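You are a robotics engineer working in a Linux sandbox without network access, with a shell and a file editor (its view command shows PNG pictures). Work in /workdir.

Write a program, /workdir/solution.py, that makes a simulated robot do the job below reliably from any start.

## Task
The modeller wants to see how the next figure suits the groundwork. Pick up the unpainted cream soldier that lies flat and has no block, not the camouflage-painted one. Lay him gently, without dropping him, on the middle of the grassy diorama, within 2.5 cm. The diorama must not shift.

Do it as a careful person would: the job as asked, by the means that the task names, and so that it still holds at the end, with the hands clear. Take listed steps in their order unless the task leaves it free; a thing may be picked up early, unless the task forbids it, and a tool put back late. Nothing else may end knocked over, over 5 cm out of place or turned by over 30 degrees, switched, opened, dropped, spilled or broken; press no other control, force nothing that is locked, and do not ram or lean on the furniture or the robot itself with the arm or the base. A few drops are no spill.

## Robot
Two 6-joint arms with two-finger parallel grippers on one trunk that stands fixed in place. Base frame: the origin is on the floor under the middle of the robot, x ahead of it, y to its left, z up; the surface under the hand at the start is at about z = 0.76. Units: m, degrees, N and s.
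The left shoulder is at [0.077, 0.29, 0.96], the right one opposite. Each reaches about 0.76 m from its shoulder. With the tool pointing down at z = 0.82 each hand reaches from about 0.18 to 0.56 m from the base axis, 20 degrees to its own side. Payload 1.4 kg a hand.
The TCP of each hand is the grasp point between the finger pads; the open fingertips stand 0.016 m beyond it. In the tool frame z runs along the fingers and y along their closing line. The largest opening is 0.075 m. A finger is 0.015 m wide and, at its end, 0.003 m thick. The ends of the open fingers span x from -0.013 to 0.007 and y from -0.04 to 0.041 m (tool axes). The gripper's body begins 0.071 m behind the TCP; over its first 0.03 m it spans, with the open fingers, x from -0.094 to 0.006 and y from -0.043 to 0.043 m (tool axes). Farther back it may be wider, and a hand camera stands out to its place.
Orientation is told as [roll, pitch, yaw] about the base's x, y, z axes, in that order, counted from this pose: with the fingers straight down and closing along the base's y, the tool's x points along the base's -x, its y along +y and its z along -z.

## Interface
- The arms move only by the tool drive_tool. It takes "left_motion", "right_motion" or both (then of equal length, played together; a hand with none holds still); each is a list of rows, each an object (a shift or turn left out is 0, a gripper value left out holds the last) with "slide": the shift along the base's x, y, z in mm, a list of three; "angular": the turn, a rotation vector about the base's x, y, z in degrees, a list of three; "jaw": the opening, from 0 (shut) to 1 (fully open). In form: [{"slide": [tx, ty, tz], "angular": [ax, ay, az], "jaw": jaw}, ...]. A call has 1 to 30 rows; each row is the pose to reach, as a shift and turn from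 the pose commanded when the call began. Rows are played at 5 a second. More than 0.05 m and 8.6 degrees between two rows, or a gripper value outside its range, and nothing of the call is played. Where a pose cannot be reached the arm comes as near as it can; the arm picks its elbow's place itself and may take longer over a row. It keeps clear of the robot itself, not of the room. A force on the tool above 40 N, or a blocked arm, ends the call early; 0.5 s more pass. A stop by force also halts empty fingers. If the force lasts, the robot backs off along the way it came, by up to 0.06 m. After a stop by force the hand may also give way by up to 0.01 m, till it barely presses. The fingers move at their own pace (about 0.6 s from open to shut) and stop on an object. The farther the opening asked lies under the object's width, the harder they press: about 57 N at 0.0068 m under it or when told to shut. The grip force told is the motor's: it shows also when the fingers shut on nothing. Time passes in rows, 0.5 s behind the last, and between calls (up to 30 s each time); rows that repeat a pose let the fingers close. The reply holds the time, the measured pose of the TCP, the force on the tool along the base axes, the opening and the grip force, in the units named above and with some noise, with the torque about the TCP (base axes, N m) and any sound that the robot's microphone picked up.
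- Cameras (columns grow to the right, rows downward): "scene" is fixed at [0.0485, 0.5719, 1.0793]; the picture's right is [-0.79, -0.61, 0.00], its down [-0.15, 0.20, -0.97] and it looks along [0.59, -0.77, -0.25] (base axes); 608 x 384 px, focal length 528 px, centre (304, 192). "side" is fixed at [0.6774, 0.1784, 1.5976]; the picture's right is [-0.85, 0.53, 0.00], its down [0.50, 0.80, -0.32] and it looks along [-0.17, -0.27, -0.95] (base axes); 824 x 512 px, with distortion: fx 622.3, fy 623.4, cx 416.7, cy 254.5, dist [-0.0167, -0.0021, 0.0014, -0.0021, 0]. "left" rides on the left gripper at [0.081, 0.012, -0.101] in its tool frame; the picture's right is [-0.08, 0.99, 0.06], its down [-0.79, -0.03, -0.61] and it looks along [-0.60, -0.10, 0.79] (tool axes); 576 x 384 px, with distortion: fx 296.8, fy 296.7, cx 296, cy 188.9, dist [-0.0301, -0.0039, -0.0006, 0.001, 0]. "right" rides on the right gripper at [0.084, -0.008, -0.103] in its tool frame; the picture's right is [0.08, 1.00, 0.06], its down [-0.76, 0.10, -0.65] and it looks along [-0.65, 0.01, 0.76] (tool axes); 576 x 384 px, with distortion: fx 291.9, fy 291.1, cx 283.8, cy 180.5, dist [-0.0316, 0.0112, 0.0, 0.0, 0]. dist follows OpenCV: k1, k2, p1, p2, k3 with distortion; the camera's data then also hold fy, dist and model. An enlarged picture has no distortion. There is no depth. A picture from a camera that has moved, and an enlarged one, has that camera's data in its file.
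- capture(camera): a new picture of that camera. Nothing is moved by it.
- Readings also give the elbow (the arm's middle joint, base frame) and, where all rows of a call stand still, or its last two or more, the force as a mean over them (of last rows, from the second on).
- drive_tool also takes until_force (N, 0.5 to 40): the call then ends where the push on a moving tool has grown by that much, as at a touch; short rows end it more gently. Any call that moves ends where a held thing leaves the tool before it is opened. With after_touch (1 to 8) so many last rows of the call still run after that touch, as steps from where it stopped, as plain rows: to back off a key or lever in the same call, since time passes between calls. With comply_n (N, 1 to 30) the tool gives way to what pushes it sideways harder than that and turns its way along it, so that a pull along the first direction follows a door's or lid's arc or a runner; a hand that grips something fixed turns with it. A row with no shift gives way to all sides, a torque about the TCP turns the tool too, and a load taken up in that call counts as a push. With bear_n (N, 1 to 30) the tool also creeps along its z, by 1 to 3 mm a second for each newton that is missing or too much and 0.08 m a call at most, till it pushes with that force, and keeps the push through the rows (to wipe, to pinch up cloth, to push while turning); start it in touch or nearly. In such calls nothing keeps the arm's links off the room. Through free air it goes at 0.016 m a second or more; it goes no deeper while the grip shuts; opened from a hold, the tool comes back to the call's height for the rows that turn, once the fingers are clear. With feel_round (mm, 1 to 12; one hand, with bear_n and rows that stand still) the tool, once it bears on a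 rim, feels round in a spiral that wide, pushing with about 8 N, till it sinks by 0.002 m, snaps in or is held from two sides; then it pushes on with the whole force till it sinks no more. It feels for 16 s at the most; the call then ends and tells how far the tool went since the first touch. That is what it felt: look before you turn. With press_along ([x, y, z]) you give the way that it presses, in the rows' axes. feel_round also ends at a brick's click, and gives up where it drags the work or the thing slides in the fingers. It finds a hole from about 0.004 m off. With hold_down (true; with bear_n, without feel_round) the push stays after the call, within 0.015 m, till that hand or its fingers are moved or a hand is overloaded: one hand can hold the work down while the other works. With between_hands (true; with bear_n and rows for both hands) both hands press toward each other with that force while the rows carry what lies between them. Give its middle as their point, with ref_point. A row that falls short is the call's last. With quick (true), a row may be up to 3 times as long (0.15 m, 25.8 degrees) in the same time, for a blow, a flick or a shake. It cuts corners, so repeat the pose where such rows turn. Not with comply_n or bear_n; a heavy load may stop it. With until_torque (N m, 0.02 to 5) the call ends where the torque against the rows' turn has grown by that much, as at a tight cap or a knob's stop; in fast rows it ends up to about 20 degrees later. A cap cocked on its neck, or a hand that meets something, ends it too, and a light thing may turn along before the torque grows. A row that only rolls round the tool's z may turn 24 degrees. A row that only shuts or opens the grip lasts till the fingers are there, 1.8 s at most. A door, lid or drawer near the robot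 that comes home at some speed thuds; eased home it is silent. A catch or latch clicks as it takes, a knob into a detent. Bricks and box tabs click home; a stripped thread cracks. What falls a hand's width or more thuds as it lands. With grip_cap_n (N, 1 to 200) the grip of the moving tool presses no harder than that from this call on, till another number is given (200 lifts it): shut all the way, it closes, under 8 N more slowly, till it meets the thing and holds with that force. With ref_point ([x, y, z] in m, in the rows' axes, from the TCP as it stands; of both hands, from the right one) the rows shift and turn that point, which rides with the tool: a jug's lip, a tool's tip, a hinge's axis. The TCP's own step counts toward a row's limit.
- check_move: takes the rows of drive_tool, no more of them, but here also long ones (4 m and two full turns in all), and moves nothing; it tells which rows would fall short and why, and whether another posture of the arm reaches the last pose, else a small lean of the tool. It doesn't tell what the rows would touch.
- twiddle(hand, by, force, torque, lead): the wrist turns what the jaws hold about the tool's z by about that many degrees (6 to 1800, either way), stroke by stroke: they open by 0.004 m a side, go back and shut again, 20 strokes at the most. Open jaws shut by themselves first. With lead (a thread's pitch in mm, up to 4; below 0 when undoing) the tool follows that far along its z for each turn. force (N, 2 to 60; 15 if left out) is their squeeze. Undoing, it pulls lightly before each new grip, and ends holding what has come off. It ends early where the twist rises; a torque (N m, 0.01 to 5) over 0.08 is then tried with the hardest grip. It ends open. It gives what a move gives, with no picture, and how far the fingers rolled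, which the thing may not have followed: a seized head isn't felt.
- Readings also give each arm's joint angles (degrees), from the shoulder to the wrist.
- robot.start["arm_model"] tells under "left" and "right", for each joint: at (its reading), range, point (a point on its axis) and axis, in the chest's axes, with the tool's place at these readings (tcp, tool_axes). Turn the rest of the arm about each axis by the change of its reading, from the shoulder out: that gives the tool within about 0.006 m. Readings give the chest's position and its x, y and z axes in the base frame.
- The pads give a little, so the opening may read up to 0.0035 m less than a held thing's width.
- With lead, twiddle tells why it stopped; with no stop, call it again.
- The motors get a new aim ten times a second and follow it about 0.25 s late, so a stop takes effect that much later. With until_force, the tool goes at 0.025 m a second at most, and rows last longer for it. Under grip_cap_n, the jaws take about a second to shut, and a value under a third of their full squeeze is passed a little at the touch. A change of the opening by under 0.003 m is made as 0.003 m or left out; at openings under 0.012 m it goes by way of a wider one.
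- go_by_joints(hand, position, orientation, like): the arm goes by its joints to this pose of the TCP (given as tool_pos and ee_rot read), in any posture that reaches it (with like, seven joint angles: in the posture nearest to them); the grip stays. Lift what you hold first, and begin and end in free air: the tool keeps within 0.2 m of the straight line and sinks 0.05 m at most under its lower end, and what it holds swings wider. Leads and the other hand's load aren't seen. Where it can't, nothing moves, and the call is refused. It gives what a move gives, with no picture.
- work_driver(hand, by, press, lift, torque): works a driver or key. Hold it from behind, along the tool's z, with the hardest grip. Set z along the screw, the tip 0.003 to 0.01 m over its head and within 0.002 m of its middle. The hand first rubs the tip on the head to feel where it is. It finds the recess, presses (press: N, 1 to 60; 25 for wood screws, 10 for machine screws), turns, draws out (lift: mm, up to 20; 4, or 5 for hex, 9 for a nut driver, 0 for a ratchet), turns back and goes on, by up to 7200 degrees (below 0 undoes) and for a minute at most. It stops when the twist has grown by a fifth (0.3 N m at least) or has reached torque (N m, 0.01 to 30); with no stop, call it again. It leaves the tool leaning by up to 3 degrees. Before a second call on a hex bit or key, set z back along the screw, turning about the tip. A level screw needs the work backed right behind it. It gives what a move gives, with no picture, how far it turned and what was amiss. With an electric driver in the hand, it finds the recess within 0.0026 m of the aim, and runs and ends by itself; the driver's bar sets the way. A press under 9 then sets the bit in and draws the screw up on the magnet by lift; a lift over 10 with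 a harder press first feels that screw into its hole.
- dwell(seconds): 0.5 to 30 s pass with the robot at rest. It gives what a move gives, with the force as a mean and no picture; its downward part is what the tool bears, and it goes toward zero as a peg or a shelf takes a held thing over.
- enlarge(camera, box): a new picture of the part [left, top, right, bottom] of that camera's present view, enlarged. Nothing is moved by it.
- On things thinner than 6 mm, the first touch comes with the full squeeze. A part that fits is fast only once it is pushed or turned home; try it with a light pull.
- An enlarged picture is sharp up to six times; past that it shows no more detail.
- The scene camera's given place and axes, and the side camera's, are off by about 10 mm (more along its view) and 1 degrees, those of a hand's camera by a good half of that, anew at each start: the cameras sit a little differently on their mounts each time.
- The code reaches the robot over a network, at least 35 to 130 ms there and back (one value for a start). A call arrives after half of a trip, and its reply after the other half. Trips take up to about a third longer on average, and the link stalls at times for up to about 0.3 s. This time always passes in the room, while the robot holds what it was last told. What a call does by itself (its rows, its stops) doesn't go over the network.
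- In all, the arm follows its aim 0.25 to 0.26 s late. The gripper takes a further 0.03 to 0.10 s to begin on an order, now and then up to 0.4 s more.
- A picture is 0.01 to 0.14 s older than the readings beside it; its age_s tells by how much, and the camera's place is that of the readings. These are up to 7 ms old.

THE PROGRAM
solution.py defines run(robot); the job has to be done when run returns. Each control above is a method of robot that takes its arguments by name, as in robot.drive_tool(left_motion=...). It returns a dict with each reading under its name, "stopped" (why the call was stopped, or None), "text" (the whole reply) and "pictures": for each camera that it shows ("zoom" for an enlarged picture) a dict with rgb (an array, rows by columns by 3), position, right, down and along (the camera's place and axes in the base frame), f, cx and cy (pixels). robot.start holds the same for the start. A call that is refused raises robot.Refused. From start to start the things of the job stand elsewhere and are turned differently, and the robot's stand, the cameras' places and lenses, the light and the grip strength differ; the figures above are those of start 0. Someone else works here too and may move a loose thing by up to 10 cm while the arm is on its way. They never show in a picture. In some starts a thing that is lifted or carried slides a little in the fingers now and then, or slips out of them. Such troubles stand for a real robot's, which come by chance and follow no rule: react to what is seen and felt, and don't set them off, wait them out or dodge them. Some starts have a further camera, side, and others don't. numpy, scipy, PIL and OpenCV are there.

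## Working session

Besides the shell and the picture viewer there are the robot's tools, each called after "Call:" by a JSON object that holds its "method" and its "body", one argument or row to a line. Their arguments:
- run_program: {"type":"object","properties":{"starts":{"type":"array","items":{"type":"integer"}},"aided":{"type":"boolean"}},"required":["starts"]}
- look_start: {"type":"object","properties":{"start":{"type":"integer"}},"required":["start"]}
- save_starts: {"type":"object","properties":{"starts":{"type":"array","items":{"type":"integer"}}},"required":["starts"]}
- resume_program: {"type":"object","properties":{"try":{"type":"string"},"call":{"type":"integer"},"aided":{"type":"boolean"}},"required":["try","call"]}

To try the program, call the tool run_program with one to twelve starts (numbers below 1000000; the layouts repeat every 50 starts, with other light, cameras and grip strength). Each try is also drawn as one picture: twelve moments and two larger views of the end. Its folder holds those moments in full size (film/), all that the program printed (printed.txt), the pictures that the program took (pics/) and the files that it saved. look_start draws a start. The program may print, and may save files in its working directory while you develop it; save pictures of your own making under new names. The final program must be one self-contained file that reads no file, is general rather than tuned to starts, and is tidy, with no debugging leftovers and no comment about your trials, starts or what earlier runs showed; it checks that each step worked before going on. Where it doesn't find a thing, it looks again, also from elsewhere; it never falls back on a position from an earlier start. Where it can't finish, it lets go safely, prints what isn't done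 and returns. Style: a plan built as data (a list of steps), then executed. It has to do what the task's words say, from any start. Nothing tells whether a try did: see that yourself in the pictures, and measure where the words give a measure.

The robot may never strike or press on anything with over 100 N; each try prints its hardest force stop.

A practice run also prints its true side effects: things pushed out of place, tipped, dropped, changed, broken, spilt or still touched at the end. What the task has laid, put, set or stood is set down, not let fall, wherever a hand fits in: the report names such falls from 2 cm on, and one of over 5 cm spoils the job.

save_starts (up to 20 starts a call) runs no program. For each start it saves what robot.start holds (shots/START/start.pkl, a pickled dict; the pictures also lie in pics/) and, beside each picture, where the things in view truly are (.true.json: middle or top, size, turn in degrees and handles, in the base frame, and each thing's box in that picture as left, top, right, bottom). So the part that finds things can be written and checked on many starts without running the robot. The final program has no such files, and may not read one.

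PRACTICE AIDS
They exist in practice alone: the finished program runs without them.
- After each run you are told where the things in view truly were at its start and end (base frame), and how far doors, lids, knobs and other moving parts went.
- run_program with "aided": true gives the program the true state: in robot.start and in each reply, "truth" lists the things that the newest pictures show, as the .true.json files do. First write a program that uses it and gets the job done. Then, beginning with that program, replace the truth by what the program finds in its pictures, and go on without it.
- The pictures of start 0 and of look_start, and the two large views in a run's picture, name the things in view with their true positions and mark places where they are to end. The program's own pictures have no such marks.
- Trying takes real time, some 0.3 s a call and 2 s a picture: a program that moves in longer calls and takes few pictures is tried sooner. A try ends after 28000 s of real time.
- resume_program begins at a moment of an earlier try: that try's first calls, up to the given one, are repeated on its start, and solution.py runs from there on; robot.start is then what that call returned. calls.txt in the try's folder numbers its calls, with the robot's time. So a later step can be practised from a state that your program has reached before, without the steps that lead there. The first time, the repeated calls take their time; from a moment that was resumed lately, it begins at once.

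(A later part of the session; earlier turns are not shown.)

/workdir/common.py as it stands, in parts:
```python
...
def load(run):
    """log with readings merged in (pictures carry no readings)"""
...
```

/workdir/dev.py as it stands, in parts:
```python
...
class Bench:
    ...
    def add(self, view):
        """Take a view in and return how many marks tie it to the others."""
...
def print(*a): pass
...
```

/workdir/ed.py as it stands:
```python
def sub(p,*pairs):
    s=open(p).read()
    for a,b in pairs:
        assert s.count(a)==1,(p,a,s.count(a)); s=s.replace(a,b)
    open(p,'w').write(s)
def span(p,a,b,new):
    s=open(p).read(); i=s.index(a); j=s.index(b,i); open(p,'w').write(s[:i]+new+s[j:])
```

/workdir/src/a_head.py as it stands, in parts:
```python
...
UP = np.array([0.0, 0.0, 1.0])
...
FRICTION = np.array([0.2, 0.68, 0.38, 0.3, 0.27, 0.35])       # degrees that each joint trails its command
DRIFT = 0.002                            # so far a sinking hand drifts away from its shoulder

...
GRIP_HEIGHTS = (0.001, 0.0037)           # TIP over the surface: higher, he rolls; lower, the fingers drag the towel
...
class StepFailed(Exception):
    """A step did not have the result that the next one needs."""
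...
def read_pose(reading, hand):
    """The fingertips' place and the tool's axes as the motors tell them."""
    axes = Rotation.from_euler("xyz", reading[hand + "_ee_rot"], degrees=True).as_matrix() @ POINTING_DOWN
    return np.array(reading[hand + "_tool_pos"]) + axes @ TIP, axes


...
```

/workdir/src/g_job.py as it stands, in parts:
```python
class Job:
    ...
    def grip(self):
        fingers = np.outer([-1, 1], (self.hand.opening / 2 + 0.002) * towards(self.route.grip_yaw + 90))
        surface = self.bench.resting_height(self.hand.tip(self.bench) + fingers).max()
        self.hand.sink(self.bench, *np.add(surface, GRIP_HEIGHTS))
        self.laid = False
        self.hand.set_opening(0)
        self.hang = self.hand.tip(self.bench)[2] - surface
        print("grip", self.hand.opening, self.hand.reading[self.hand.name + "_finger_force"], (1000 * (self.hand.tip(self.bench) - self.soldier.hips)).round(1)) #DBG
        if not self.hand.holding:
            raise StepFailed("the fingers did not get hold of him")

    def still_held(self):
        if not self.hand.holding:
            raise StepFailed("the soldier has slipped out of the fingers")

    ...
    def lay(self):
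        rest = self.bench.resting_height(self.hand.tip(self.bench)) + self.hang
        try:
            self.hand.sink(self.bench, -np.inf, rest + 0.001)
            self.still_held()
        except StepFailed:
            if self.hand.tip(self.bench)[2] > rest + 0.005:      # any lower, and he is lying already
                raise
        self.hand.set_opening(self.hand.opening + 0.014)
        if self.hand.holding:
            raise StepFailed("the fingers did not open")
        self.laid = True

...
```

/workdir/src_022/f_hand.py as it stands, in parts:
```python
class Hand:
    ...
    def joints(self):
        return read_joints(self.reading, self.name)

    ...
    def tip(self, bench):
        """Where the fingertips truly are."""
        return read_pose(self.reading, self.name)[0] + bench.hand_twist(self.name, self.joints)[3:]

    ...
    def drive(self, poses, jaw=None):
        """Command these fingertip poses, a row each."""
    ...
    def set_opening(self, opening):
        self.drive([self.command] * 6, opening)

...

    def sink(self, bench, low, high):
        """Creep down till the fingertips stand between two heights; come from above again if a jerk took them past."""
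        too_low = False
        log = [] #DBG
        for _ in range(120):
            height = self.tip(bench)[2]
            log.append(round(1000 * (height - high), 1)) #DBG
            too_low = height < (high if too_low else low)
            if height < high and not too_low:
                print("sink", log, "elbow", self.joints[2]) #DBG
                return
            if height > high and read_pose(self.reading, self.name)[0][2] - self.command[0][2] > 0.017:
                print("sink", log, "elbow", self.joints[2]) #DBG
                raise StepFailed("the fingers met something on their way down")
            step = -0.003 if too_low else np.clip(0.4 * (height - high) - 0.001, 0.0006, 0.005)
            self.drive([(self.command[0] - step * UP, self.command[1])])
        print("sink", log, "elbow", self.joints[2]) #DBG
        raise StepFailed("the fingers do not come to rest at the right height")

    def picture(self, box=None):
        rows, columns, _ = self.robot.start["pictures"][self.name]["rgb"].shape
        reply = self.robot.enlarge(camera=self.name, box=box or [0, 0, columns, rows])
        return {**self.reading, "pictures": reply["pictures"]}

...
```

Call:
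{"method": "run_program", "body": {
  "starts": [404,406,422,474,481,487],
  "aided": true
}}

```text
start 404: the program ran to its end; ended at 197 s after 99 calls; force stops 0; side effects: none; picture: runs/023_start404/film.png
truly, at the start (base frame, m): unpainted figurine middle [0.57, -0.089, 0.775], turned -83.0 degrees; grassy diorama middle [0.531, 0.082, 0.778], turned 0.0 degrees; decal water dish middle [0.47, -0.407, 0.78], turned -109.0 degrees; water warmer switch middle [0.497, -0.508, 0.789], turned to -7.0 degrees (shut -7.0, open 7.0); water warmer middle [0.547, -0.529, 0.777], turned -86.0 degrees; mixing cup middle [0.589, -0.427, 0.785], turned -100.0 degrees; red round paint brush middle [0.503, 0.3, 0.77], turned 5.0 degrees; blue paper towel middle [0.575, -0.046, 0.77], its own corners [[0.429, 0.22, 0.77], [0.472, -0.33, 0.77], [0.703, -0.313, 0.77], [0.689, 0.24, 0.77]], 100% lying open; blue mop dusting brush middle [0.501, 0.325, 0.771], turned 4.0 degrees; black flat pigment brush middle [0.499, 0.35, 0.77], turned 3.0 degrees; yellow liner brush middle [0.497, 0.375, 0.769], turned 4.0 degrees
truly, at the end (base frame, m): unpainted figurine middle [0.53, 0.079, 0.788], turned -109.0 degrees; grassy diorama middle [0.531, 0.082, 0.778], turned 0.0 degrees; sand decal sheet middle [0.567, -0.184, 0.771], its own corners [[0.496, -0.134, 0.771], [0.505, -0.241, 0.771], [0.641, -0.23, 0.771], [0.634, -0.139, 0.771]], 100% lying open; blue paper towel middle [0.575, -0.046, 0.77], its own corners [[0.429, 0.22, 0.77], [0.472, -0.33, 0.77], [0.703, -0.313, 0.77], [0.689, 0.24, 0.77]], 100% lying open; green decal sheet middle [0.596, -0.193, 0.771], its own corners [[0.517, -0.136, 0.772], [0.526, -0.261, 0.772], [0.675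, -0.249, 0.771], [0.666, -0.124, 0.771]], 100% lying open; red round paint brush middle [0.503, 0.3, 0.77], turned 5.0 degrees; blue mop dusting brush middle [0.501, 0.325, 0.771], turned 4.0 degrees; black flat pigment brush middle [0.499, 0.35, 0.77], turned 3.0 degrees; camouflaged figurine middle [0.657, -0.104, 0.802], turned -125.0 degrees; yellow liner brush middle [0.497, 0.375, 0.769], turned 4.0 degrees; right turret hatch middle [0.49, 0.472, 0.835], turned to -0.0 degrees (shut 0.0, open 110.0); decal water dish middle [0.47, -0.407, 0.78], turned -109.0 degrees; tank crew box lid middle [0.737, -0.136, 0.886], turned to -0.0 degrees (shut 0.0, open 170.0); tank turret middle [0.498, 0.487, 0.824], turned to -0.0 degrees (shut 0.0, open 90.0); green craft mat middle [0.65, -0.013, 0.768], turned -86.0 degrees; left turret hatch middle [0.499, 0.503, 0.835], turned to -0.0 degrees (shut 0.0, open 110.0)
truly, parts that move: water warmer switch turns from -7 (shut) to 7 (open) degrees: -7 at the start, -7 to -7 on the way, -7 at the end; right turret hatch turns from 0 (shut) to 110 (open) degrees: -0 at the start, -0 to -0 on the way, -0 at the end; tank turret turns from 0 (shut) to 90 (open) degrees: -0 at the start, -0 to -0 on the way, -0 at the end; left turret hatch turns from 0 (shut) to 110 (open) degrees: -0 at the start, -0 to -0 on the way, -0 at the end; tank barrel turns from 0 (shut) to 20 (open) degrees: -0 at the start, -0 to -0 on the way, -0 at the end; tank crew box lid turns from 0 (shut) to 170 (open) degrees: -0 at the start, -0 to -0 on the way, -0 at the end
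Could not yet carry him over the diorama: practice slip.
Could not yet see him lie on the middle: he is 11.1 cm from the middle and has yet to be laid on it.
The soldier lies 0.3 cm from the middle of the diorama. cpu 39

start 406: the program ran to its end; ended at 200 s after 106 calls; force stops 0; side effects: none; picture: runs/023_start406/film.png
truly, at the start (base frame, m): unpainted figurine middle [0.517, -0.175, 0.764], turned -89.0 degrees; grassy diorama middle [0.515, 0.011, 0.767], turned 0.0 degrees; decal water dish middle [0.353, -0.481, 0.77], turned -74.0 degrees; water warmer switch middle [0.396, -0.583, 0.778], turned to -7.0 degrees (shut -7.0, open 7.0); red round paint brush middle [0.494, 0.219, 0.759], turned -1.0 degrees; blue mop dusting brush middle [0.478, 0.241, 0.761], turned 1.0 degrees; black flat pigment brush middle [0.496, 0.269, 0.76], turned -3.0 degrees; blue paper towel middle [0.526, -0.132, 0.76], its own corners [[0.412, 0.148, 0.76], [0.392, -0.404, 0.76], [0.623, -0.412, 0.76], [0.672, 0.139, 0.76]], 100% lying open; water warmer middle [0.444, -0.61, 0.766], turned -92.0 degrees; yellow liner brush middle [0.478, 0.295, 0.759], turned -3.0 degrees; mixing cup middle [0.505, -0.481, 0.775], turned -132.0 degrees; green craft mat middle [0.605, -0.108, 0.758], turned -92.0 degrees; right turret hatch middle [0.549, 0.362, 0.825], turned to -0.0 degrees (shut 0.0, open 110.0); square beech plinth middle [0.45, -0.742, 0.767], turned -59.0 degrees; dark earth jar lid middle [0.683, -0.066, 0.796], turned -85.0 degrees; camouflaged figurine middle [0.602, -0.199, 0.791], turned -131.0 degrees
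truly, at the end (base frame, m): unpainted figurine middle [0.511, 0.01, 0.779], turned -50.0 degrees; grassy diorama middle [0.515, 0.011, 0.768], turned 0.0 degrees; blue paper towel middle [0.526, -0.132, 0.76], its own corners [[0.412, 0.148, 0.76], [0.392, -0.404, 0.76], [0.623, -0.412, 0.76], [0.672, 0.139, 0.76]], 100% lying open; sand decal sheet middle [0.503, -0.269, 0.76], its own corners [[0.439, -0.211, 0.76], [0.435, -0.318, 0.76], [0.572, -0.323, 0.76], [0.575, -0.232, 0.76]], 100% lying open; blue mop dusting brush middle [0.478, 0.241, 0.761], turned 1.0 degrees; red round paint brush middle [0.494, 0.219, 0.759], turned -1.0 degrees; yellow liner brush middle [0.478, 0.295, 0.759], turned -3.0 degrees; black flat pigment brush middle [0.496, 0.269, 0.76], turned -3.0 degrees; camouflaged figurine middle [0.602, -0.199, 0.791], turned -131.0 degrees; green decal sheet middle [0.531, -0.281, 0.76], its own corners [[0.458, -0.215, 0.762], [0.454, -0.341, 0.761], [0.603, -0.346, 0.761], [0.608, -0.221, 0.761]], 100% lying open; right turret hatch middle [0.549, 0.362, 0.825], turned to -0.0 degrees (shut 0.0, open 110.0); green craft mat middle [0.605, -0.108, 0.758], turned -92.0 degrees; tank crew box lid middle [0.677, -0.241, 0.872], turned to -0.0 degrees (shut 0.0, open 170.0); left turret hatch middle [0.548, 0.394, 0.825], turned to -0.0 degrees (shut 0.0, open 110.0); tank turret middle [0.553, 0.379, 0.814], turned to -0.0 degrees (shut 0.0, open 90.0); model tank middle [0.553, 0.378, 0.778], turned 1.0 degrees
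truly, parts that move: water warmer switch turns from -7 (shut) to 7 (open) degrees: -7 at the start, -7 to -7 on the way, -7 at the end; right turret hatch turns from 0 (shut) to 110 (open) degrees: -0 at the start, -0 to -0 on the way, -0 at the end; tank turret turns from 0 (shut) to 90 (open) degrees: -0 at the start, -0 to -0 on the way, -0 at the end; left turret hatch turns from 0 (shut) to 110 (open) degrees: -0 at the start, -0 to -0 on the way, -0 at the end; tank crew box lid turns from 0 (shut) to 170 (open) degrees: -0 at the start, -0 to -0 on the way, -0 at the end
Could not yet carry him over the diorama: practice slip.
Could not yet see him lie on the middle: he is 11.2 cm from the middle and has yet to be laid on it.
The soldier lies 0.4 cm from the middle of the diorama. cpu 39

start 422: the program ran to its end; ended at 201 s after 105 calls; force stops 0; side effects: none; picture: runs/023_start422/film.png
truly, at the start (base frame, m): unpainted figurine middle [0.52, -0.165, 0.774], turned -89.0 degrees; grassy diorama middle [0.508, 0.034, 0.777], turned -115.0 degrees; sand decal sheet middle [0.506, -0.258, 0.769], its own corners [[0.441, -0.201, 0.769], [0.437, -0.308, 0.769], [0.574, -0.313, 0.769], [0.578, -0.222, 0.769]], 100% lying open; green decal sheet middle [0.533, -0.271, 0.77], its own corners [[0.461, -0.205, 0.771], [0.456, -0.331, 0.77], [0.606, -0.336, 0.77], [0.61, -0.211, 0.77]], 100% lying open; blue paper towel middle [0.529, -0.122, 0.769], its own corners [[0.415, 0.158, 0.769], [0.394, -0.393, 0.769], [0.626, -0.402, 0.769], [0.675, 0.149, 0.769]], 100% lying open; camouflaged figurine middle [0.604, -0.189, 0.8], turned -132.0 degrees; decal water dish middle [0.368, -0.48, 0.779], turned -134.0 degrees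; red round paint brush middle [0.497, 0.229, 0.768], turned -2.0 degrees; tank crew box lid middle [0.68, -0.231, 0.87], turned to -0.0 degrees (shut 0.0, open 170.0); mixing cup middle [0.552, -0.449, 0.784], turned -61.0 degrees; blue mop dusting brush middle [0.498, 0.254, 0.77], turned -2.0 degrees; green craft mat middle [0.608, -0.098, 0.767], turned -92.0 degrees; black flat pigment brush middle [0.495, 0.289, 0.769], turned -5.0 degrees; tank crew box middle [0.682, -0.231, 0.819], turned -107.0 degrees; rust jar lid middle [0.676, -0.142, 0.805], turned -90.0 degrees; yellow liner brush middle [0.451, 0.342, 0.768], turned -17.0 degrees
truly, at the end (base frame, m): unpainted figurine middle [0.507, 0.031, 0.786], turned -45.0 degrees; grassy diorama middle [0.509, 0.034, 0.777], turned -115.0 degrees; blue paper towel middle [0.529, -0.122, 0.769], its own corners [[0.415, 0.158, 0.769], [0.394, -0.393, 0.769], [0.626, -0.402, 0.769], [0.675, 0.149, 0.769]], 100% lying open; sand decal sheet middle [0.506, -0.258, 0.769], its own corners [[0.441, -0.201, 0.769], [0.437, -0.308, 0.769], [0.574, -0.313, 0.769], [0.578, -0.222, 0.769]], 100% lying open; camouflaged figurine middle [0.604, -0.189, 0.8], turned -132.0 degrees; green decal sheet middle [0.533, -0.271, 0.77], its own corners [[0.461, -0.205, 0.771], [0.456, -0.33, 0.77], [0.606, -0.336, 0.77], [0.61, -0.211, 0.77]], 100% lying open; red round paint brush middle [0.497, 0.229, 0.768], turned -2.0 degrees; yellow liner brush middle [0.451, 0.342, 0.768], turned -17.0 degrees; black flat pigment brush middle [0.495, 0.289, 0.769], turned -5.0 degrees; blue mop dusting brush middle [0.498, 0.254, 0.77], turned -2.0 degrees; green craft mat middle [0.608, -0.098, 0.767], turned -92.0 degrees; tank crew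 box lid middle [0.68, -0.231, 0.87], turned to -0.0 degrees (shut 0.0, open 170.0); right turret hatch middle [0.56, 0.402, 0.834], turned to -0.0 degrees (shut 0.0, open 110.0); rust jar lid middle [0.676, -0.142, 0.805], turned -90.0 degrees; dry mud jar lid middle [0.682, -0.103, 0.805], turned -95.0 degrees; dark earth jar lid middle [0.686, -0.056, 0.805], turned -85.0 degrees
truly, parts that move: tank crew box lid turns from 0 (shut) to 170 (open) degrees: -0 at the start, -0 to -0 on the way, -0 at the end; right turret hatch turns from 0 (shut) to 110 (open) degrees: -0 at the start, -0 to -0 on the way, -0 at the end; water warmer switch turns from -7 (shut) to 7 (open) degrees: -7 at the start, -7 to -7 on the way, -7 at the end; tank turret turns from 0 (shut) to 90 (open) degrees: -0 at the start, -0 to -0 on the way, -0 at the end; left turret hatch turns from 0 (shut) to 110 (open) degrees: -0 at the start, -0 to -0 on the way, -0 at the end
Could not yet carry him over the diorama: practice slip.
Could not yet see him lie on the middle: he is 15.2 cm from the middle and has yet to be laid on it.
The soldier lies 0.5 cm from the middle of the diorama. cpu 42

start 474: the program ran to its end; ended at 203 s after 108 calls; force stops 0; side effects: none; picture: runs/023_start474/film.png
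truly, at the start (base frame, m): unpainted figurine middle [0.573, -0.117, 0.762], turned -88.0 degrees; grassy diorama middle [0.554, 0.051, 0.765], turned 83.0 degrees; sand decal sheet middle [0.561, -0.21, 0.758], its own corners [[0.495, -0.154, 0.758], [0.493, -0.261, 0.758], [0.63, -0.264, 0.758], [0.632, -0.172, 0.758]], 100% lying open; blue paper towel middle [0.582, -0.074, 0.758], its own corners [[0.463, 0.205, 0.758], [0.451, -0.347, 0.758], [0.683, -0.352, 0.758], [0.723, 0.199, 0.758]], 100% lying open; green decal sheet middle [0.588, -0.223, 0.758], its own corners [[0.515, -0.157, 0.759], [0.512, -0.283, 0.759], [0.662, -0.286, 0.759], [0.664, -0.161, 0.759]], 100% lying open; decal water dish middle [0.499, -0.428, 0.768], turned -73.0 degrees; camouflaged figurine middle [0.658, -0.14, 0.789], turned -131.0 degrees; red round paint brush middle [0.544, 0.277, 0.757], turned -1.0 degrees; green craft mat middle [0.66, -0.049, 0.756], turned -91.0 degrees; blue mop dusting brush middle [0.545, 0.302, 0.759], turned -1.0 degrees
truly, at the end (base frame, m): unpainted figurine middle [0.556, 0.055, 0.777], turned -53.0 degrees; grassy diorama middle [0.555, 0.052, 0.765], turned 83.0 degrees; sand decal sheet middle [0.561, -0.21, 0.758], its own corners [[0.495, -0.154, 0.758], [0.493, -0.261, 0.758], [0.63, -0.264, 0.758], [0.632, -0.172, 0.758]], 100% lying open; blue paper towel middle [0.582, -0.073, 0.758], its own corners [[0.463, 0.205, 0.758], [0.451, -0.347, 0.758], [0.683, -0.352, 0.758], [0.724, 0.199, 0.758]], 100% lying open; green decal sheet middle [0.588, -0.222, 0.758], its own corners [[0.515, -0.157, 0.759], [0.512, -0.283, 0.759], [0.662, -0.286, 0.759], [0.664, -0.16, 0.759]], 100% lying open; camouflaged figurine middle [0.658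, -0.139, 0.789], turned -131.0 degrees; red round paint brush middle [0.544, 0.277, 0.757], turned -1.0 degrees; black flat pigment brush middle [0.545, 0.327, 0.758], turned -2.0 degrees; blue mop dusting brush middle [0.545, 0.302, 0.759], turned -1.0 degrees; tank crew box lid middle [0.734, -0.18, 0.866], turned to -0.0 degrees (shut 0.0, open 170.0); green craft mat middle [0.66, -0.049, 0.756], turned -91.0 degrees; decal water dish middle [0.499, -0.428, 0.768], turned -73.0 degrees
truly, parts that move: water warmer switch turns from -7 (shut) to 7 (open) degrees: -7 at the start, -7 to -7 on the way, -7 at the end; right turret hatch turns from 0 (shut) to 110 (open) degrees: -0 at the start, -0 to -0 on the way, -0 at the end; tank crew box lid turns from 0 (shut) to 170 (open) degrees: -0 at the start, -0 to -0 on the way, -0 at the end; tank turret turns from 0 (shut) to 90 (open) degrees: -0 at the start, -0 to -0 on the way, -0 at the end; left turret hatch turns from 0 (shut) to 110 (open) degrees: -0 at the start, -0 to -0 on the way, -0 at the end
Could not yet carry him over the diorama: practice slip.
Could not yet see him lie on the middle: he is 14.8 cm from the middle and has yet to be laid on it.
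The soldier lies 0.4 cm from the middle of the diorama. cpu 41

start 481: the program ran to its end; ended at 219 s after 120 calls; force stops 0; side effects: none; picture: runs/023_start481/film.png
truly, at the start (base frame, m): unpainted figurine middle [0.557, -0.097, 0.759], turned -88.0 degrees; grassy diorama middle [0.483, 0.115, 0.761], turned -93.0 degrees; red round paint brush middle [0.525, 0.296, 0.753], turned 0.0 degrees; blue mop dusting brush middle [0.525, 0.321, 0.755], turned -1.0 degrees; black flat pigment brush middle [0.525, 0.346, 0.754], turned -2.0 degrees; yellow liner brush middle [0.526, 0.371, 0.753], turned -1.0 degrees; sand decal sheet middle [0.545, -0.191, 0.754], its own corners [[0.479, -0.135, 0.754], [0.478, -0.242, 0.754], [0.614, -0.244, 0.754], [0.616, -0.153, 0.754]], 100% lying open; green decal sheet middle [0.572, -0.203, 0.754], its own corners [[0.499, -0.139, 0.756], [0.497, -0.265, 0.755], [0.647, -0.266, 0.755], [0.648, -0.141, 0.755]], 100% lying open; decal water dish middle [0.415, -0.402, 0.764], turned -109.0 degrees; blue paper towel middle [0.565, -0.054, 0.754], its own corners [[0.444, 0.223, 0.754], [0.437, -0.329, 0.754], [0.668, -0.332, 0.754], [0.704, 0.22, 0.754]], 100% lying open; right turret hatch middle [0.555, 0.488, 0.819], turned to -0.0 degrees (shut 0.0, open 110.0); rinsing jar middle [0.673, 0.334, 0.785], turned -50.0 degrees; camouflaged figurine middle [0.642, -0.12, 0.785], turned -130.0 degrees; tank turret middle [0.554, 0.504, 0.808], turned to -0.0 degrees (shut 0.0, open 90.0); left turret hatch middle [0.546, 0.518, 0.819], turned to -0.0 degrees (shut 0.0, open 110.0); green craft mat middle [0.643, -0.029, 0.752], turned -91.0 degrees
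truly, at the end (base frame, m): unpainted figurine middle [0.485, 0.105, 0.772], turned -122.0 degrees; grassy diorama middle [0.484, 0.114, 0.762], turned -92.0 degrees; sand decal sheet middle [0.545, -0.191, 0.754], its own corners [[0.479, -0.135, 0.754], [0.478, -0.242, 0.754], [0.614, -0.244, 0.754], [0.616, -0.153, 0.754]], 100% lying open; green decal sheet middle [0.572, -0.203, 0.754], its own corners [[0.499, -0.139, 0.755], [0.497, -0.264, 0.755], [0.647, -0.267, 0.755], [0.648, -0.141, 0.755]], 100% lying open; blue paper towel middle [0.565, -0.054, 0.754], its own corners [[0.444, 0.223, 0.754], [0.437, -0.329, 0.754], [0.668, -0.332, 0.754], [0.705, 0.22, 0.754]], 100% lying open; decal water dish middle [0.415, -0.402, 0.764], turned -109.0 degrees; camouflaged figurine middle [0.642, -0.12, 0.785], turned -130.0 degrees; red round paint brush middle [0.525, 0.296, 0.753], turned 0.0 degrees; tank crew box lid middle [0.718, -0.159, 0.855], turned to -0.0 degrees (shut 0.0, open 170.0); blue mop dusting brush middle [0.525, 0.321, 0.755], turned -1.0 degrees; black flat pigment brush middle [0.525, 0.346, 0.754], turned -2.0 degrees; green craft mat middle [0.643, -0.029, 0.752], turned -91.0 degrees; yellow liner brush middle [0.526, 0.371, 0.753], turned -1.0 degrees; mixing cup middle [0.557, -0.412, 0.769], turned -124.0 degrees; tank crew box middle [0.72, -0.16, 0.804], turned -105.0 degrees
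truly, parts that move: right turret hatch turns from 0 (shut) to 110 (open) degrees: -0 at the start, -0 to -0 on the way, -0 at the end; tank turret turns from 0 (shut) to 90 (open) degrees: -0 at the start, -0 to -0 on the way, -0 at the end; left turret hatch turns from 0 (shut) to 110 (open) degrees: -0 at the start, -0 to -0 on the way, -0 at the end; tank crew box lid turns from 0 (shut) to 170 (open) degrees: -0 at the start, -0 to -0 on the way, -0 at the end
Could not yet carry him over the diorama: practice slip.
Could not yet see him lie on the middle: he is 7.9 cm from the middle and has yet to be laid on it.
The soldier lies 0.5 cm from the middle of the diorama. cpu 41

start 487: the program ran to its end; ended at 204 s after 108 calls; force stops 0; side effects: none; picture: runs/023_start487/film.png
truly, at the start (base frame, m): unpainted figurine middle [0.581, -0.001, 0.762], turned -81.0 degrees; grassy diorama middle [0.513, 0.269, 0.765], turned -175.0 degrees; red round paint brush middle [0.502, 0.386, 0.756], turned 7.0 degrees; black flat pigment brush middle [0.478, 0.432, 0.757], turned 9.0 degrees; blue mop dusting brush middle [0.499, 0.411, 0.758], turned 6.0 degrees; sand decal sheet middle [0.581, -0.095, 0.757], its own corners [[0.508, -0.048, 0.757], [0.52, -0.154, 0.757], [0.656, -0.139, 0.757], [0.646, -0.048, 0.757]], 100% lying open; blue paper towel middle [0.584, 0.043, 0.757], its own corners [[0.43, 0.304, 0.757], [0.49, -0.245, 0.757], [0.72, -0.22, 0.757], [0.689, 0.332, 0.757]], 100% lying open; green decal sheet middle [0.609, -0.104, 0.758], its own corners [[0.529, -0.049, 0.759], [0.542, -0.174, 0.759], [0.691, -0.158, 0.758], [0.677, -0.033, 0.758]], 100% lying open; yellow liner brush middle [0.495, 0.484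, 0.756], turned -3.0 degrees; decal water dish middle [0.523, -0.329, 0.767], turned -90.0 degrees; right turret hatch middle [0.502, 0.59, 0.822], turned to -0.0 degrees (shut 0.0, open 110.0); camouflaged figurine middle [0.668, -0.013, 0.788], turned -123.0 degrees
truly, at the end (base frame, m): unpainted figurine middle [0.511, 0.279, 0.775], turned 85.0 degrees; grassy diorama middle [0.513, 0.269, 0.765], turned -175.0 degrees; sand decal sheet middle [0.581, -0.095, 0.757], its own corners [[0.508, -0.048, 0.757], [0.52, -0.154, 0.757], [0.656, -0.139, 0.757], [0.646, -0.048, 0.757]], 100% lying open; green decal sheet middle [0.609, -0.104, 0.758], its own corners [[0.529, -0.048, 0.759], [0.542, -0.173, 0.759], [0.69, -0.158, 0.758], [0.677, -0.033, 0.758]], 100% lying open; decal water dish middle [0.523, -0.329, 0.767], turned -90.0 degrees; blue paper towel middle [0.584, 0.043, 0.757], its own corners [[0.43, 0.304, 0.757], [0.49, -0.244, 0.757], [0.72, -0.22, 0.757], [0.689, 0.332, 0.757]], 100% lying open; red round paint brush middle [0.502, 0.386, 0.756], turned 7.0 degrees; black flat pigment brush middle [0.478, 0.432, 0.757], turned 9.0 degrees; blue mop dusting brush middle [0.499, 0.411, 0.758], turned 6.0 degrees; camouflaged figurine middle [0.668, -0.013, 0.788], turned -123.0 degrees; water warmer switch middle [0.52, -0.422, 0.776], turned to -7.0 degrees (shut -7.0, open 7.0); mixing cup middle [0.637, -0.305, 0.772], turned -51.0 degrees
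truly, parts that move: right turret hatch turns from 0 (shut) to 110 (open) degrees: -0 at the start, -0 to -0 on the way, -0 at the end; water warmer switch turns from -7 (shut) to 7 (open) degrees: -7 at the start, -7 to -7 on the way, -7 at the end; tank crew box lid turns from 0 (shut) to 170 (open) degrees: -0 at the start, -0 to -0 on the way, -0 at the end; tank turret turns from 0 (shut) to 90 (open) degrees: -0 at the start, -0 to -0 on the way, -0 at the end
Could not yet carry him over the diorama: practice slip.
Could not yet see him lie on the middle: he is 12.7 cm from the middle and has yet to be laid on it.
The soldier lies 0.1 cm from the middle of the diorama. cpu 41
```

```bash
cd /workdir && python rep.py 023; for s in 422 474 481; do echo == $s; grep -E -- '^--|TRUTH.*(diorama|towel)|hold' runs/023_start$s/out.txt | grep -B1 -E 'TRUTH|hold' | cut -c1-140; done
```

```text
023_start404 ['r36/8', 'r36/8', 'l32/-7', 'l36/1'] like ['0.85', '0.83', '0.80', '0.86'] grip [('0.0115', '[8.8 0.7 2.9]'), ('0.0118', '[-9.5 -2.3  2.2]')] overs 1 s(n14 min-0.5 end-0.5 e77) s(n16 min-0.4 end-0.4 e71) s(n14 min-0.1 end-0.1 e95) release [ -4. -20. -38.] release [ 0. -1. -2.] off [-1. -3.] moved {}
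023_start406 ['r28/0', 'r28/1', 'r28/21', 'r28/22'] like ['0.89', '0.88', '0.88', '0.87'] grip [('0.0121', '[ 5.  -0.2  2.9]'), ('0.0115', '[-6.7 -3.   2.7]')] overs 1 s(n18 min-1.0 end-1.0 e95) s(n18 min-1.5 end-1.5 e101) s(n15 min-0.1 end-0.1 e74) release [  1. -15. -36.] release [0. 0. 0.] off [-4. -1.] moved {'grassy diorama': [0.0, 0.0, 1.0]}
023_start422 ['r28/-1', 'r28/-0', 'r28/-14', 'r28/-13'] like ['0.87', '0.86', '0.88', '0.87', '0.89'] grip [('0.0136', '[ 4.7 -1.2  2.4]'), ('0.0129', '[-11.8   1.3   2.4]')] overs 1 s(n16 min-1.4 end-1.4 e94) s(n18 min-0.6 end-0.6 e98) s(n14 min-0.7 end-0.7 e71) release [ -3. -12. -35.] release [ 0.  0. -3.] off [-2. -3.] moved {'grassy diorama': [1.0, 0.0, 0.0]}
023_start474 ['r36/1', 'r36/1', 'r36/4', 'r36/4'] like ['0.87', '0.84', '0.87', '0.86', '0.85'] grip [('0.013', '[ 5.9 -1.9  2.7]'), ('0.0116', '[-11.4  -0.6   2.4]')] overs 1 s(n18 min-1.0 end-1.0 e81) s(n16 min-1.0 end-1.0 e91) s(n17 min-0.2 end-0.2 e63) release [ -3.  -2. -32.] release [-2.  2.  0.] off [1. 3.] moved {'grassy diorama': [1.0, 1.0, 0.0]}
023_start481 ['r32/3', 'r36/4', 'l28/35', 'l28/34'] like ['0.77', '0.79', '0.82', '0.83', '0.84'] grip [('0.0133', '[ 6.5 -0.2  1.8]'), ('0.0105', '[3.2 5.1 3. ]')] overs 1 s(n17 min-0.1 end-0.1 e82) s(n17 min-0.6 end-0.6 e78) s(n29 min1.3 end1.3 e99) release [ -2.  -1. -26.] release [-2. -7. -7.] off [ 1. -9.] moved {'grassy diorama': [1.0, -1.0, 1.0]}
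023_start487 ['l39/0', 'l39/-2', 'l28/-10', 'l28/-8'] like ['0.85', '0.84', '0.86', '0.81', '0.80'] grip [('0.013', '[7.5 1.8 2.8]'), ('0.0133', '[6.6 0.7 2.3]')] overs 1 s(n19 min-0.2 end-0.2 e53) s(n17 min-1.1 end-1.1 e95) s(n14 min-0.9 end-0.9 e98) release [ -1. -18. -37.] release [ 0.  0. -1.] off [-2. 10.] moved {}
== 422
-- look at him from close by
   hold 0.006 0.03687968941397321
--
-- look at him from close by
   hold -0.012 0.013320447044995354
--
-- grip him
   TRUTH 68 grassy diorama [0.509, 0.034, 0.777] -115.0 0 by [0.001 0.    0.   ]
== 474
-- look at him from close by
   hold 0.006 0.028830603192680604
--
-- look at him from close by
   hold -0.012 0.01949222452963434
--
-- lay him down
   TRUTH 95 grassy diorama [0.555, 0.051, 0.765] 83.0 0 by [0.001 0.    0.   ]
   TRUTH 95 blue paper towel [0.582, -0.073, 0.758] None None by [0.    0.001 0.   ]
   TRUTH 98 grassy diorama [0.555, 0.052, 0.765] 83.0 0 by [0.    0.001 0.   ]
== 481
-- look at him from close by
   hold 0.006 0.0711034687365383
--
-- look at him from close by
   hold 0.006 0.05535111815744685
--
-- grip him
   TRUTH 77 grassy diorama [0.484, 0.115, 0.761] -92.0 0 by [0.001 0.    0.   ]
-- lift him
   TRUTH 78 grassy diorama [0.484, 0.114, 0.761] -92.0 0 by [ 0.    -0.001  0.   ]
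--
-- lay him down
   TRUTH 96 grassy diorama [0.485, 0.114, 0.761] -92.0 0 by [0.001 0.    0.   ]
   TRUTH 103 grassy diorama [0.485, 0.113, 0.761] -92.0 0 by [ 0.    -0.001  0.   ]
   TRUTH 110 grassy diorama [0.486, 0.113, 0.761] -92.0 0 by [0.001 0.    0.   ]
   TRUTH 111 grassy diorama [0.484, 0.114, 0.761] -92.0 0 by [-0.002  0.001  0.   ]
-- take the hand away
   TRUTH 112 grassy diorama [0.484, 0.114, 0.762] -92.0 0 by [0.    0.    0.001]
```

```bash
cd /workdir && cat > t_lag.py <<'E'
import sys,glob
from common import *; from dev import *
for d in sorted(sum([glob.glob(f'runs/{a}_*') for a in sys.argv[1:]],[])):
    st,C=pickle.load(open(d+'/calls.pkl','rb')); seq=[]; out=[]
    for n,kw,r in C+[('end',0,0)]:
        h=n=='drive_tool' and ('left' if 'left_motion' in kw else 'right')
        if h and len(kw[h+'_motion'])==1:
            seq.append((kw[h+'_motion'][0]['slide'][2],1000*read_pose(r,h)[0][2],r[h+'_wrist_force'][2],r[h+'_finger_force']>4))
        elif seq:
            a=np.array(seq); lag=a[:,1]-np.cumsum(a[:,0]); lag-=np.median(lag[2:7])
            out.append('%s n%d lag max %.1f end %.1f Fz %.0f>%.0f'%('lay' if a[0,3] else 'grip',len(a),lag[7:].max(),lag[-1],np.median(a[2:7,2]),a[-1,2])); seq=[]
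    print(d[5:],' | '.join(out))
E
python t_lag.py 018 022 023
```

```text
018_start1000 grip n10 lag max 0.6 end -2.0 Fz 2>2 | lay n10 lag max -1.8 end -1.8 Fz 1>1
018_start405 grip n21 lag max 0.8 end -5.0 Fz 2>0 | lay n13 lag max 0.4 end -0.5 Fz 2>2
018_start414 grip n16 lag max 0.8 end 0.5 Fz 2>3 | lay n14 lag max 0.7 end 0.3 Fz 2>2
018_start416 grip n14 lag max -1.3 end -1.7 Fz 2>1 | lay n14 lag max 1.1 end -0.3 Fz 1>2
018_start420 grip n16 lag max 2.2 end 0.8 Fz 2>2 | lay n15 lag max 1.8 end 0.1 Fz 1>2
018_start432 grip n12 lag max 1.4 end -1.9 Fz 1>1 | lay n12 lag max 0.3 end 0.3 Fz 2>2
018_start434 grip n15 lag max 0.0 end -2.8 Fz 2>2 | lay n10 lag max 1.4 end -1.0 Fz 1>1
018_start439 grip n14 lag max 0.9 end -0.6 Fz 2>1 | lay n11 lag max 0.7 end -0.7 Fz 2>2
018_start6030 grip n13 lag max -0.1 end -2.4 Fz 2>1 | lay n12 lag max 0.9 end -0.7 Fz 2>2
018_start7037 grip n13 lag max 0.5 end -2.3 Fz 1>2 | lay n12 lag max -0.2 end -2.0 Fz 2>1
022_start450 grip n21 lag max 0.7 end -14.4 Fz 1>-1 | grip n12 lag max 2.6 end -1.4 Fz 2>1 | lay n10 lag max -0.1 end -3.6 Fz 2>1
022_start453 grip n16 lag max -0.6 end -4.5 Fz 1>0 | lay n13 lag max 0.8 end -0.6 Fz 2>1
022_start458 grip n16 lag max 0.9 end -0.1 Fz 2>2 | lay n11 lag max -0.4 end -1.2 Fz 2>2
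022_start460 grip n14 lag max 1.3 end -0.6 Fz 2>2 | lay n12 lag max 1.0 end -0.2 Fz 2>2
022_start463 grip n30 lag max 1.6 end -19.7 Fz 2>-2 | lay n11 lag max -0.2 end -1.9 Fz 2>0 | grip n16 lag max 1.2 end 0.3 Fz 2>2 | lay n15 lag max 0.7 end 0.5 Fz 2>1
022_start464 grip n16 lag max 1.3 end -0.2 Fz 2>2 | lay n12 lag max -0.8 end -0.8 Fz 2>1
022_start466 grip n14 lag max 0.5 end -0.3 Fz 2>2 | lay n12 lag max 2.3 end -0.8 Fz 2>1
022_start470 grip n15 lag max -0.9 end -1.3 Fz 2>2 | lay n14 lag max 0.5 end -0.5 Fz 2>3
022_start478 grip n17 lag max 1.7 end 1.1 Fz 2>3 | lay n12 lag max -0.3 end -1.7 Fz 2>1
022_start483 grip n13 lag max 0.1 end -0.9 Fz 2>1 | lay n14 lag max 1.0 end 1.0 Fz 2>2
022_start492 grip n15 lag max -0.4 end -1.3 Fz 2>2 | lay n8 lag max -3.8 end -3.8 Fz 2>2
022_start500 grip n29 lag max 2.9 end -15.3 Fz 2>-1 | lay n10 lag max 0.7 end -4.1 Fz 2>2
023_start404 grip n13 lag max 1.3 end -1.5 Fz 2>2 | grip n15 lag max 0.3 end -0.7 Fz 2>1 | lay n13 lag max 0.3 end 0.2 Fz 2>2
023_start406 grip n17 lag max 1.5 end 0.6 Fz 2>3 | grip n17 lag max 1.6 end -0.2 Fz 1>2 | lay n14 lag max 0.9 end 0.5 Fz 1>2
023_start422 grip n15 lag max 1.2 end -1.1 Fz 2>2 | grip n17 lag max 0.9 end 0.2 Fz 2>2 | lay n13 lag max 0.4 end -0.6 Fz 2>2
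023_start474 grip n17 lag max -0.1 end -0.6 Fz 2>2 | grip n15 lag max 0.8 end -1.0 Fz 1>1 | lay n16 lag max 1.7 end 1.7 Fz 2>2
023_start481 grip n16 lag max 0.6 end 0.0 Fz 2>2 | grip n16 lag max 1.4 end 0.5 Fz 2>1 | lay n28 lag max 10.7 end 10.7 Fz 2>7
023_start487 grip n18 lag max 1.4 end 1.4 Fz 2>1 | grip n16 lag max 1.0 end -0.4 Fz 2>2 | lay n13 lag max 0.3 end -0.5 Fz 1>1
```

```bash
cd /workdir && python - <<'E'
from ed import *
span('src/f_hand.py','    def sink(','    def picture(','''    def nudge(self, upward):
        self.drive([(self.command[0] + upward * UP, self.command[1])])

    def sink(self, bench, low, high, slack):
        """Creep down till the fingertips stand between two heights, or touch at most slack above them."""
        lags, too_low = [], False
        log = [] #DBG
        for _ in range(120):
            height = self.tip(bench)[2]
            log.append(round(1000 * (height - high), 1)) #DBG
            too_low = height < (high if too_low else low)       # after a jerk past them, come from above again
            if height < high and not too_low:
                print("sink", log, "elbow", self.joints[2]) #DBG
                return
            lags.append(read_pose(self.reading, self.name)[0][2] - self.command[0][2])
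            if lags[-1] > (np.median(lags[2:7]) + TOUCH_LAG if len(lags) > 7 else 4 * TOUCH_LAG):
                print("sink", log, "elbow", self.joints[2], "TOUCH") #DBG
                self.nudge(TOUCH_LAG)
                if height > high + slack:
                    raise StepFailed("the fingers met something on their way down")
                return
            self.nudge(0.003 if too_low else -np.clip(0.4 * (height - high) - 0.001, 0.0006, 0.005))
        print("sink", log, "elbow", self.joints[2]) #DBG
        raise StepFailed("the fingers do not come to rest at the right height")

''')
sub('src/a_head.py',("DRIFT = 0.002 ","TOUCH_LAG = 0.0045                       # a sinking hand that trails by this much more has touched\nDRIFT = 0.002 "))
span('src/g_job.py','        try:\n            self.hand.sink(self.bench, -np.inf','        self.hand.set_opening(self.hand.opening +','''        self.hand.sink(self.bench, -np.inf, rest + 0.001, slack=0.02)
        self.still_held()
''')
sub('src/g_job.py',('*np.add(surface, GRIP_HEIGHTS))','*np.add(surface, GRIP_HEIGHTS), slack=0.003)'))
E
./mk.sh
```

```text
(no output)
```

Call:
{"method": "run_program", "body": {
  "starts": [8000,8113,8205,8307,8409,8511,8615,8717,8819,8921,9023,9127]
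}}

```text
start 8000: the program ran to its end; ended at 142 s after 65 calls; force stops 0; side effects: none; picture: runs/024_start8000/film.png
truly, at the start (base frame, m): unpainted figurine middle [0.657, -0.081, 0.768], turned -93.0 degrees; grassy diorama middle [0.616, 0.11, 0.771], turned 86.0 degrees; decal water dish middle [0.497, -0.368, 0.773], turned -75.0 degrees; sand decal sheet middle [0.638, -0.173, 0.763], its own corners [[0.576, -0.112, 0.763], [0.566, -0.219, 0.763], [0.702, -0.232, 0.763], [0.711, -0.141, 0.763]], 100% lying open; green decal sheet middle [0.664, -0.188, 0.764], its own corners [[0.596, -0.117, 0.765], [0.584, -0.242, 0.765], [0.732, -0.257, 0.764], [0.745, -0.132, 0.764]], 100% lying open; water warmer switch middle [0.511, -0.48, 0.782], turned to -7.0 degrees (shut -7.0, open 7.0); blue paper towel middle [0.669, -0.039, 0.763], its own corners [[0.572, 0.248, 0.763], [0.518, -0.301, 0.763], [0.748, -0.324, 0.763], [0.831, 0.223, 0.763]], 100% lying open
truly, at the end (base frame, m): unpainted figurine middle [0.601, 0.096, 0.781], turned -57.0 degrees; grassy diorama middle [0.616, 0.11, 0.771], turned 86.0 degrees; decal water dish middle [0.497, -0.368, 0.773], turned -75.0 degrees; sand decal sheet middle [0.638, -0.173, 0.763], its own corners [[0.577, -0.111, 0.764], [0.566, -0.218, 0.763], [0.703, -0.231, 0.763], [0.712, -0.14, 0.763]], 100% lying open; green decal sheet middle [0.664, -0.187, 0.764], its own corners [[0.596, -0.116, 0.765], [0.584, -0.241, 0.765], [0.733, -0.256, 0.764], [0.745, -0.131, 0.764]], 100% lying open; blue paper towel middle [0.669, -0.038, 0.763], its own corners [[0.572, 0.248, 0.763], [0.518, -0.3, 0.763], [0.749, -0.323, 0.763], [0.831, 0.223, 0.763]], 100% lying open
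truly, parts that move: water warmer switch turns from -7 (shut) to 7 (open) degrees: -7 at the start, -7 to -7 on the way, -7 at the end; tank crew box lid turns from 0 (shut) to 170 (open) degrees: -0 at the start, -0 to -0 on the way, -0 at the end
The soldier lies 1.8 cm from the middle of the diorama. cpu 35

start 8113: the program ran to its end; ended at 134 s after 66 calls; force stops 0; side effects: none; picture: runs/024_start8113/film.png
truly, at the start (base frame, m): unpainted figurine middle [0.593, -0.094, 0.771], turned -92.0 degrees; grassy diorama middle [0.615, 0.128, 0.774], turned -84.0 degrees; sand decal sheet middle [0.575, -0.187, 0.767], its own corners [[0.513, -0.127, 0.767], [0.504, -0.234, 0.767], [0.641, -0.244, 0.767], [0.648, -0.153, 0.767]], 100% lying open; decal water dish middle [0.456, -0.384, 0.776], turned -102.0 degrees; green decal sheet middle [0.602, -0.201, 0.767], its own corners [[0.532, -0.132, 0.768], [0.523, -0.257, 0.768], [0.672, -0.269, 0.768], [0.681, -0.143, 0.768]], 100% lying open; blue paper towel middle [0.604, -0.052, 0.766], its own corners [[0.501, 0.233, 0.766], [0.458, -0.317, 0.766], [0.689, -0.335, 0.766], [0.761, 0.213, 0.766]], 100% lying open; red round paint brush middle [0.586, 0.301, 0.766], turned -4.0 degrees; blue mop dusting brush middle [0.588, 0.326, 0.767], turned -4.0 degrees; black flat pigment brush middle [0.59, 0.351, 0.766], turned -5.0 degrees; camouflaged figurine middle [0.676, -0.122, 0.798], turned -134.0 degrees
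truly, at the end (base frame, m): unpainted figurine middle [0.601, 0.126, 0.786], turned -96.0 degrees; grassy diorama middle [0.615, 0.128, 0.774], turned -84.0 degrees; sand decal sheet middle [0.578, -0.176, 0.767], its own corners [[0.518, -0.114, 0.768], [0.505, -0.22, 0.767], [0.641, -0.236, 0.767], [0.652, -0.145, 0.77]], 100% lying open; green decal sheet middle [0.603, -0.191, 0.769], its own corners [[0.536, -0.119, 0.768], [0.522, -0.244, 0.768], [0.671, -0.261, 0.768], [0.683, -0.138, 0.787]], 100% lying open; blue paper towel middle [0.605, -0.047, 0.767], its own corners [[0.501, 0.233, 0.766], [0.455, -0.298, 0.766], [0.684, -0.328, 0.766], [0.761, 0.213, 0.766]], 99% lying open; decal water dish middle [0.456, -0.384, 0.776], turned -102.0 degrees; camouflaged figurine middle [0.677, -0.12, 0.798], turned -134.0 degrees; tank crew box lid middle [0.75, -0.166, 0.879], turned to -0.0 degrees (shut 0.0, open 170.0); red round paint brush middle [0.586, 0.301, 0.766], turned -4.0 degrees; green craft mat middle [0.684, -0.031, 0.764], turned -94.0 degrees
truly, parts that move: tank crew box lid turns from 0 (shut) to 170 (open) degrees: -0 at the start, -0 to -0 on the way, -0 at the end
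The soldier lies 1.1 cm from the middle of the diorama. cpu 31

start 8205: the program ran to its end; ended at 142 s after 67 calls; force stops 0; side effects: none; picture: runs/024_start8205/film.png
truly, at the start (base frame, m): unpainted figurine middle [0.602, -0.095, 0.777], turned -88.0 degrees; grassy diorama middle [0.577, 0.077, 0.78], turned -86.0 degrees; blue paper towel middle [0.61, -0.052, 0.772], its own corners [[0.49, 0.226, 0.772], [0.481, -0.326, 0.772], [0.712, -0.33, 0.772], [0.751, 0.222, 0.772]], 100% lying open; sand decal sheet middle [0.59, -0.189, 0.772], its own corners [[0.524, -0.133, 0.772], [0.522, -0.24, 0.772], [0.659, -0.242, 0.772], [0.661, -0.15, 0.772]], 100% lying open; red round paint brush middle [0.571, 0.299, 0.771], turned 0.0 degrees; blue mop dusting brush middle [0.572, 0.324, 0.773], turned -1.0 degrees; black flat pigment brush middle [0.546, 0.365, 0.772], turned -1.0 degrees; green decal sheet middle [0.617, -0.201, 0.773], its own corners [[0.544, -0.136, 0.774], [0.542, -0.262, 0.774], [0.691, -0.264, 0.773], [0.693, -0.139, 0.773]], 100% lying open; decal water dish middle [0.514, -0.414, 0.782], turned -78.0 degrees; yellow liner brush middle [0.528, 0.425, 0.771], turned -14.0 degrees; green craft mat middle [0.689, -0.027, 0.77], turned -91.0 degrees; camouflaged figurine middle [0.687, -0.118, 0.803], turned -130.0 degrees
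truly, at the end (base frame, m): unpainted figurine middle [0.577, 0.071, 0.791], turned -46.0 degrees; grassy diorama middle [0.577, 0.077, 0.78], turned -86.0 degrees; sand decal sheet middle [0.59, -0.189, 0.772], its own corners [[0.524, -0.133, 0.772], [0.522, -0.239, 0.772], [0.659, -0.242, 0.772], [0.661, -0.15, 0.772]], 100% lying open; blue paper towel middle [0.61, -0.052, 0.772], its own corners [[0.49, 0.226, 0.772], [0.481, -0.326, 0.772], [0.712, -0.33, 0.772], [0.751, 0.222, 0.772]], 100% lying open; green decal sheet middle [0.617, -0.201, 0.773], its own corners [[0.544, -0.136, 0.774], [0.542, -0.262, 0.774], [0.691, -0.264, 0.773], [0.693, -0.139, 0.773]], 100% lying open; red round paint brush middle [0.571, 0.299, 0.771], turned 0.0 degrees; black flat pigment brush middle [0.546, 0.365, 0.772], turned -1.0 degrees; camouflaged figurine middle [0.687, -0.118, 0.803], turned -130.0 degrees; blue mop dusting brush middle [0.572, 0.324, 0.773], turned -1.0 degrees; decal water dish middle [0.514, -0.414, 0.782], turned -78.0 degrees; yellow liner brush middle [0.528, 0.425, 0.771], turned -14.0 degrees
truly, parts that move: water warmer switch turns from -7 (shut) to 7 (open) degrees: -7 at the start, -7 to -7 on the way, -7 at the end; tank crew box lid turns from 0 (shut) to 170 (open) degrees: -0 at the start, -0 to -0 on the way, -0 at the end; right turret hatch turns from 0 (shut) to 110 (open) degrees: -0 at the start, -0 to -0 on the way, -0 at the end
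The soldier lies 0.5 cm from the middle of the diorama. cpu 36

start 8307: the program ran to its end; ended at 139 s after 68 calls; force stops 0; side effects: none; picture: runs/024_start8307/film.png
truly, at the start (base frame, m): unpainted figurine middle [0.546, -0.133, 0.773], turned -91.0 degrees; grassy diorama middle [0.539, 0.099, 0.776], turned -174.0 degrees; red round paint brush middle [0.538, 0.262, 0.767], turned -4.0 degrees; blue mop dusting brush middle [0.54, 0.287, 0.769], turned -4.0 degrees; black flat pigment brush middle [0.542, 0.312, 0.768], turned -5.0 degrees; yellow liner brush middle [0.507, 0.355, 0.767], turned -2.0 degrees; sand decal sheet middle [0.529, -0.226, 0.768], its own corners [[0.466, -0.166, 0.768], [0.458, -0.273, 0.768], [0.595, -0.283, 0.768], [0.602, -0.192, 0.768]], 100% lying open; blue paper towel middle [0.557, -0.09, 0.768], its own corners [[0.453, 0.194, 0.768], [0.412, -0.356, 0.768], [0.643, -0.374, 0.768], [0.713, 0.175, 0.768]], 100% lying open; green decal sheet middle [0.555, -0.24, 0.769], its own corners [[0.486, -0.171, 0.77], [0.477, -0.296, 0.77], [0.625, -0.307, 0.769], [0.635, -0.182, 0.769]], 100% lying open; decal water dish middle [0.418, -0.443, 0.778], turned -94.0 degrees; green craft mat middle [0.637, -0.07, 0.766], turned -94.0 degrees; camouflaged figurine middle [0.63, -0.16, 0.799], turned -134.0 degrees; right turret hatch middle [0.61, 0.461, 0.833], turned to -0.0 degrees (shut 0.0, open 110.0); dark earth jar lid middle [0.716, -0.03, 0.804], turned -87.0 degrees; softener cap middle [0.753, 0.036, 0.816], turned -91.0 degrees; dark earth pigment jar middle [0.718, -0.03, 0.784], turned -87.0 degrees
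truly, at the end (base frame, m): unpainted figurine middle [0.54, 0.098, 0.785], turned -62.0 degrees; grassy diorama middle [0.539, 0.099, 0.776], turned -174.0 degrees; sand decal sheet middle [0.529, -0.226, 0.768], its own corners [[0.466, -0.166, 0.768], [0.458, -0.273, 0.768], [0.595, -0.283, 0.768], [0.602, -0.192, 0.768]], 100% lying open; blue paper towel middle [0.557, -0.09, 0.768], its own corners [[0.453, 0.194, 0.768], [0.412, -0.356, 0.768], [0.643, -0.374, 0.768], [0.713, 0.175, 0.768]], 100% lying open; green decal sheet middle [0.555, -0.24, 0.769], its own corners [[0.486, -0.171, 0.77], [0.477, -0.296, 0.77], [0.625, -0.307, 0.769], [0.635, -0.182, 0.769]], 100% lying open; camouflaged figurine middle [0.63, -0.16, 0.799], turned -134.0 degrees; red round paint brush middle [0.538, 0.262, 0.767], turned -4.0 degrees; tank crew box lid middle [0.704, -0.205, 0.869], turned to -0.0 degrees (shut 0.0, open 170.0); yellow liner brush middle [0.507, 0.355, 0.767], turned -2.0 degrees; green craft mat middle [0.637, -0.07, 0.766], turned -94.0 degrees; black flat pigment brush middle [0.542, 0.312, 0.768], turned -5.0 degrees; blue mop dusting brush middle [0.54, 0.287, 0.769], turned -4.0 degrees; decal water dish middle [0.418, -0.443, 0.778], turned -94.0 degrees; rust jar lid middle [0.703, -0.116, 0.804], turned -92.0 degrees; tank crew box middle [0.705, -0.205, 0.819], turned -109.0 degrees; dry mud jar lid middle [0.71, -0.077, 0.804], turned -97.0 degrees
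truly, parts that move: right turret hatch turns from 0 (shut) to 110 (open) degrees: -0 at the start, -0 to -0 on the way, -0 at the end; tank crew box lid turns from 0 (shut) to 170 (open) degrees: -0 at the start, -0 to -0 on the way, -0 at the end
The soldier lies 0.1 cm from the middle of the diorama. cpu 34

start 8409: the program ran to its end; ended at 134 s after 62 calls; force stops 0; side effects: none; picture: runs/024_start8409/film.png
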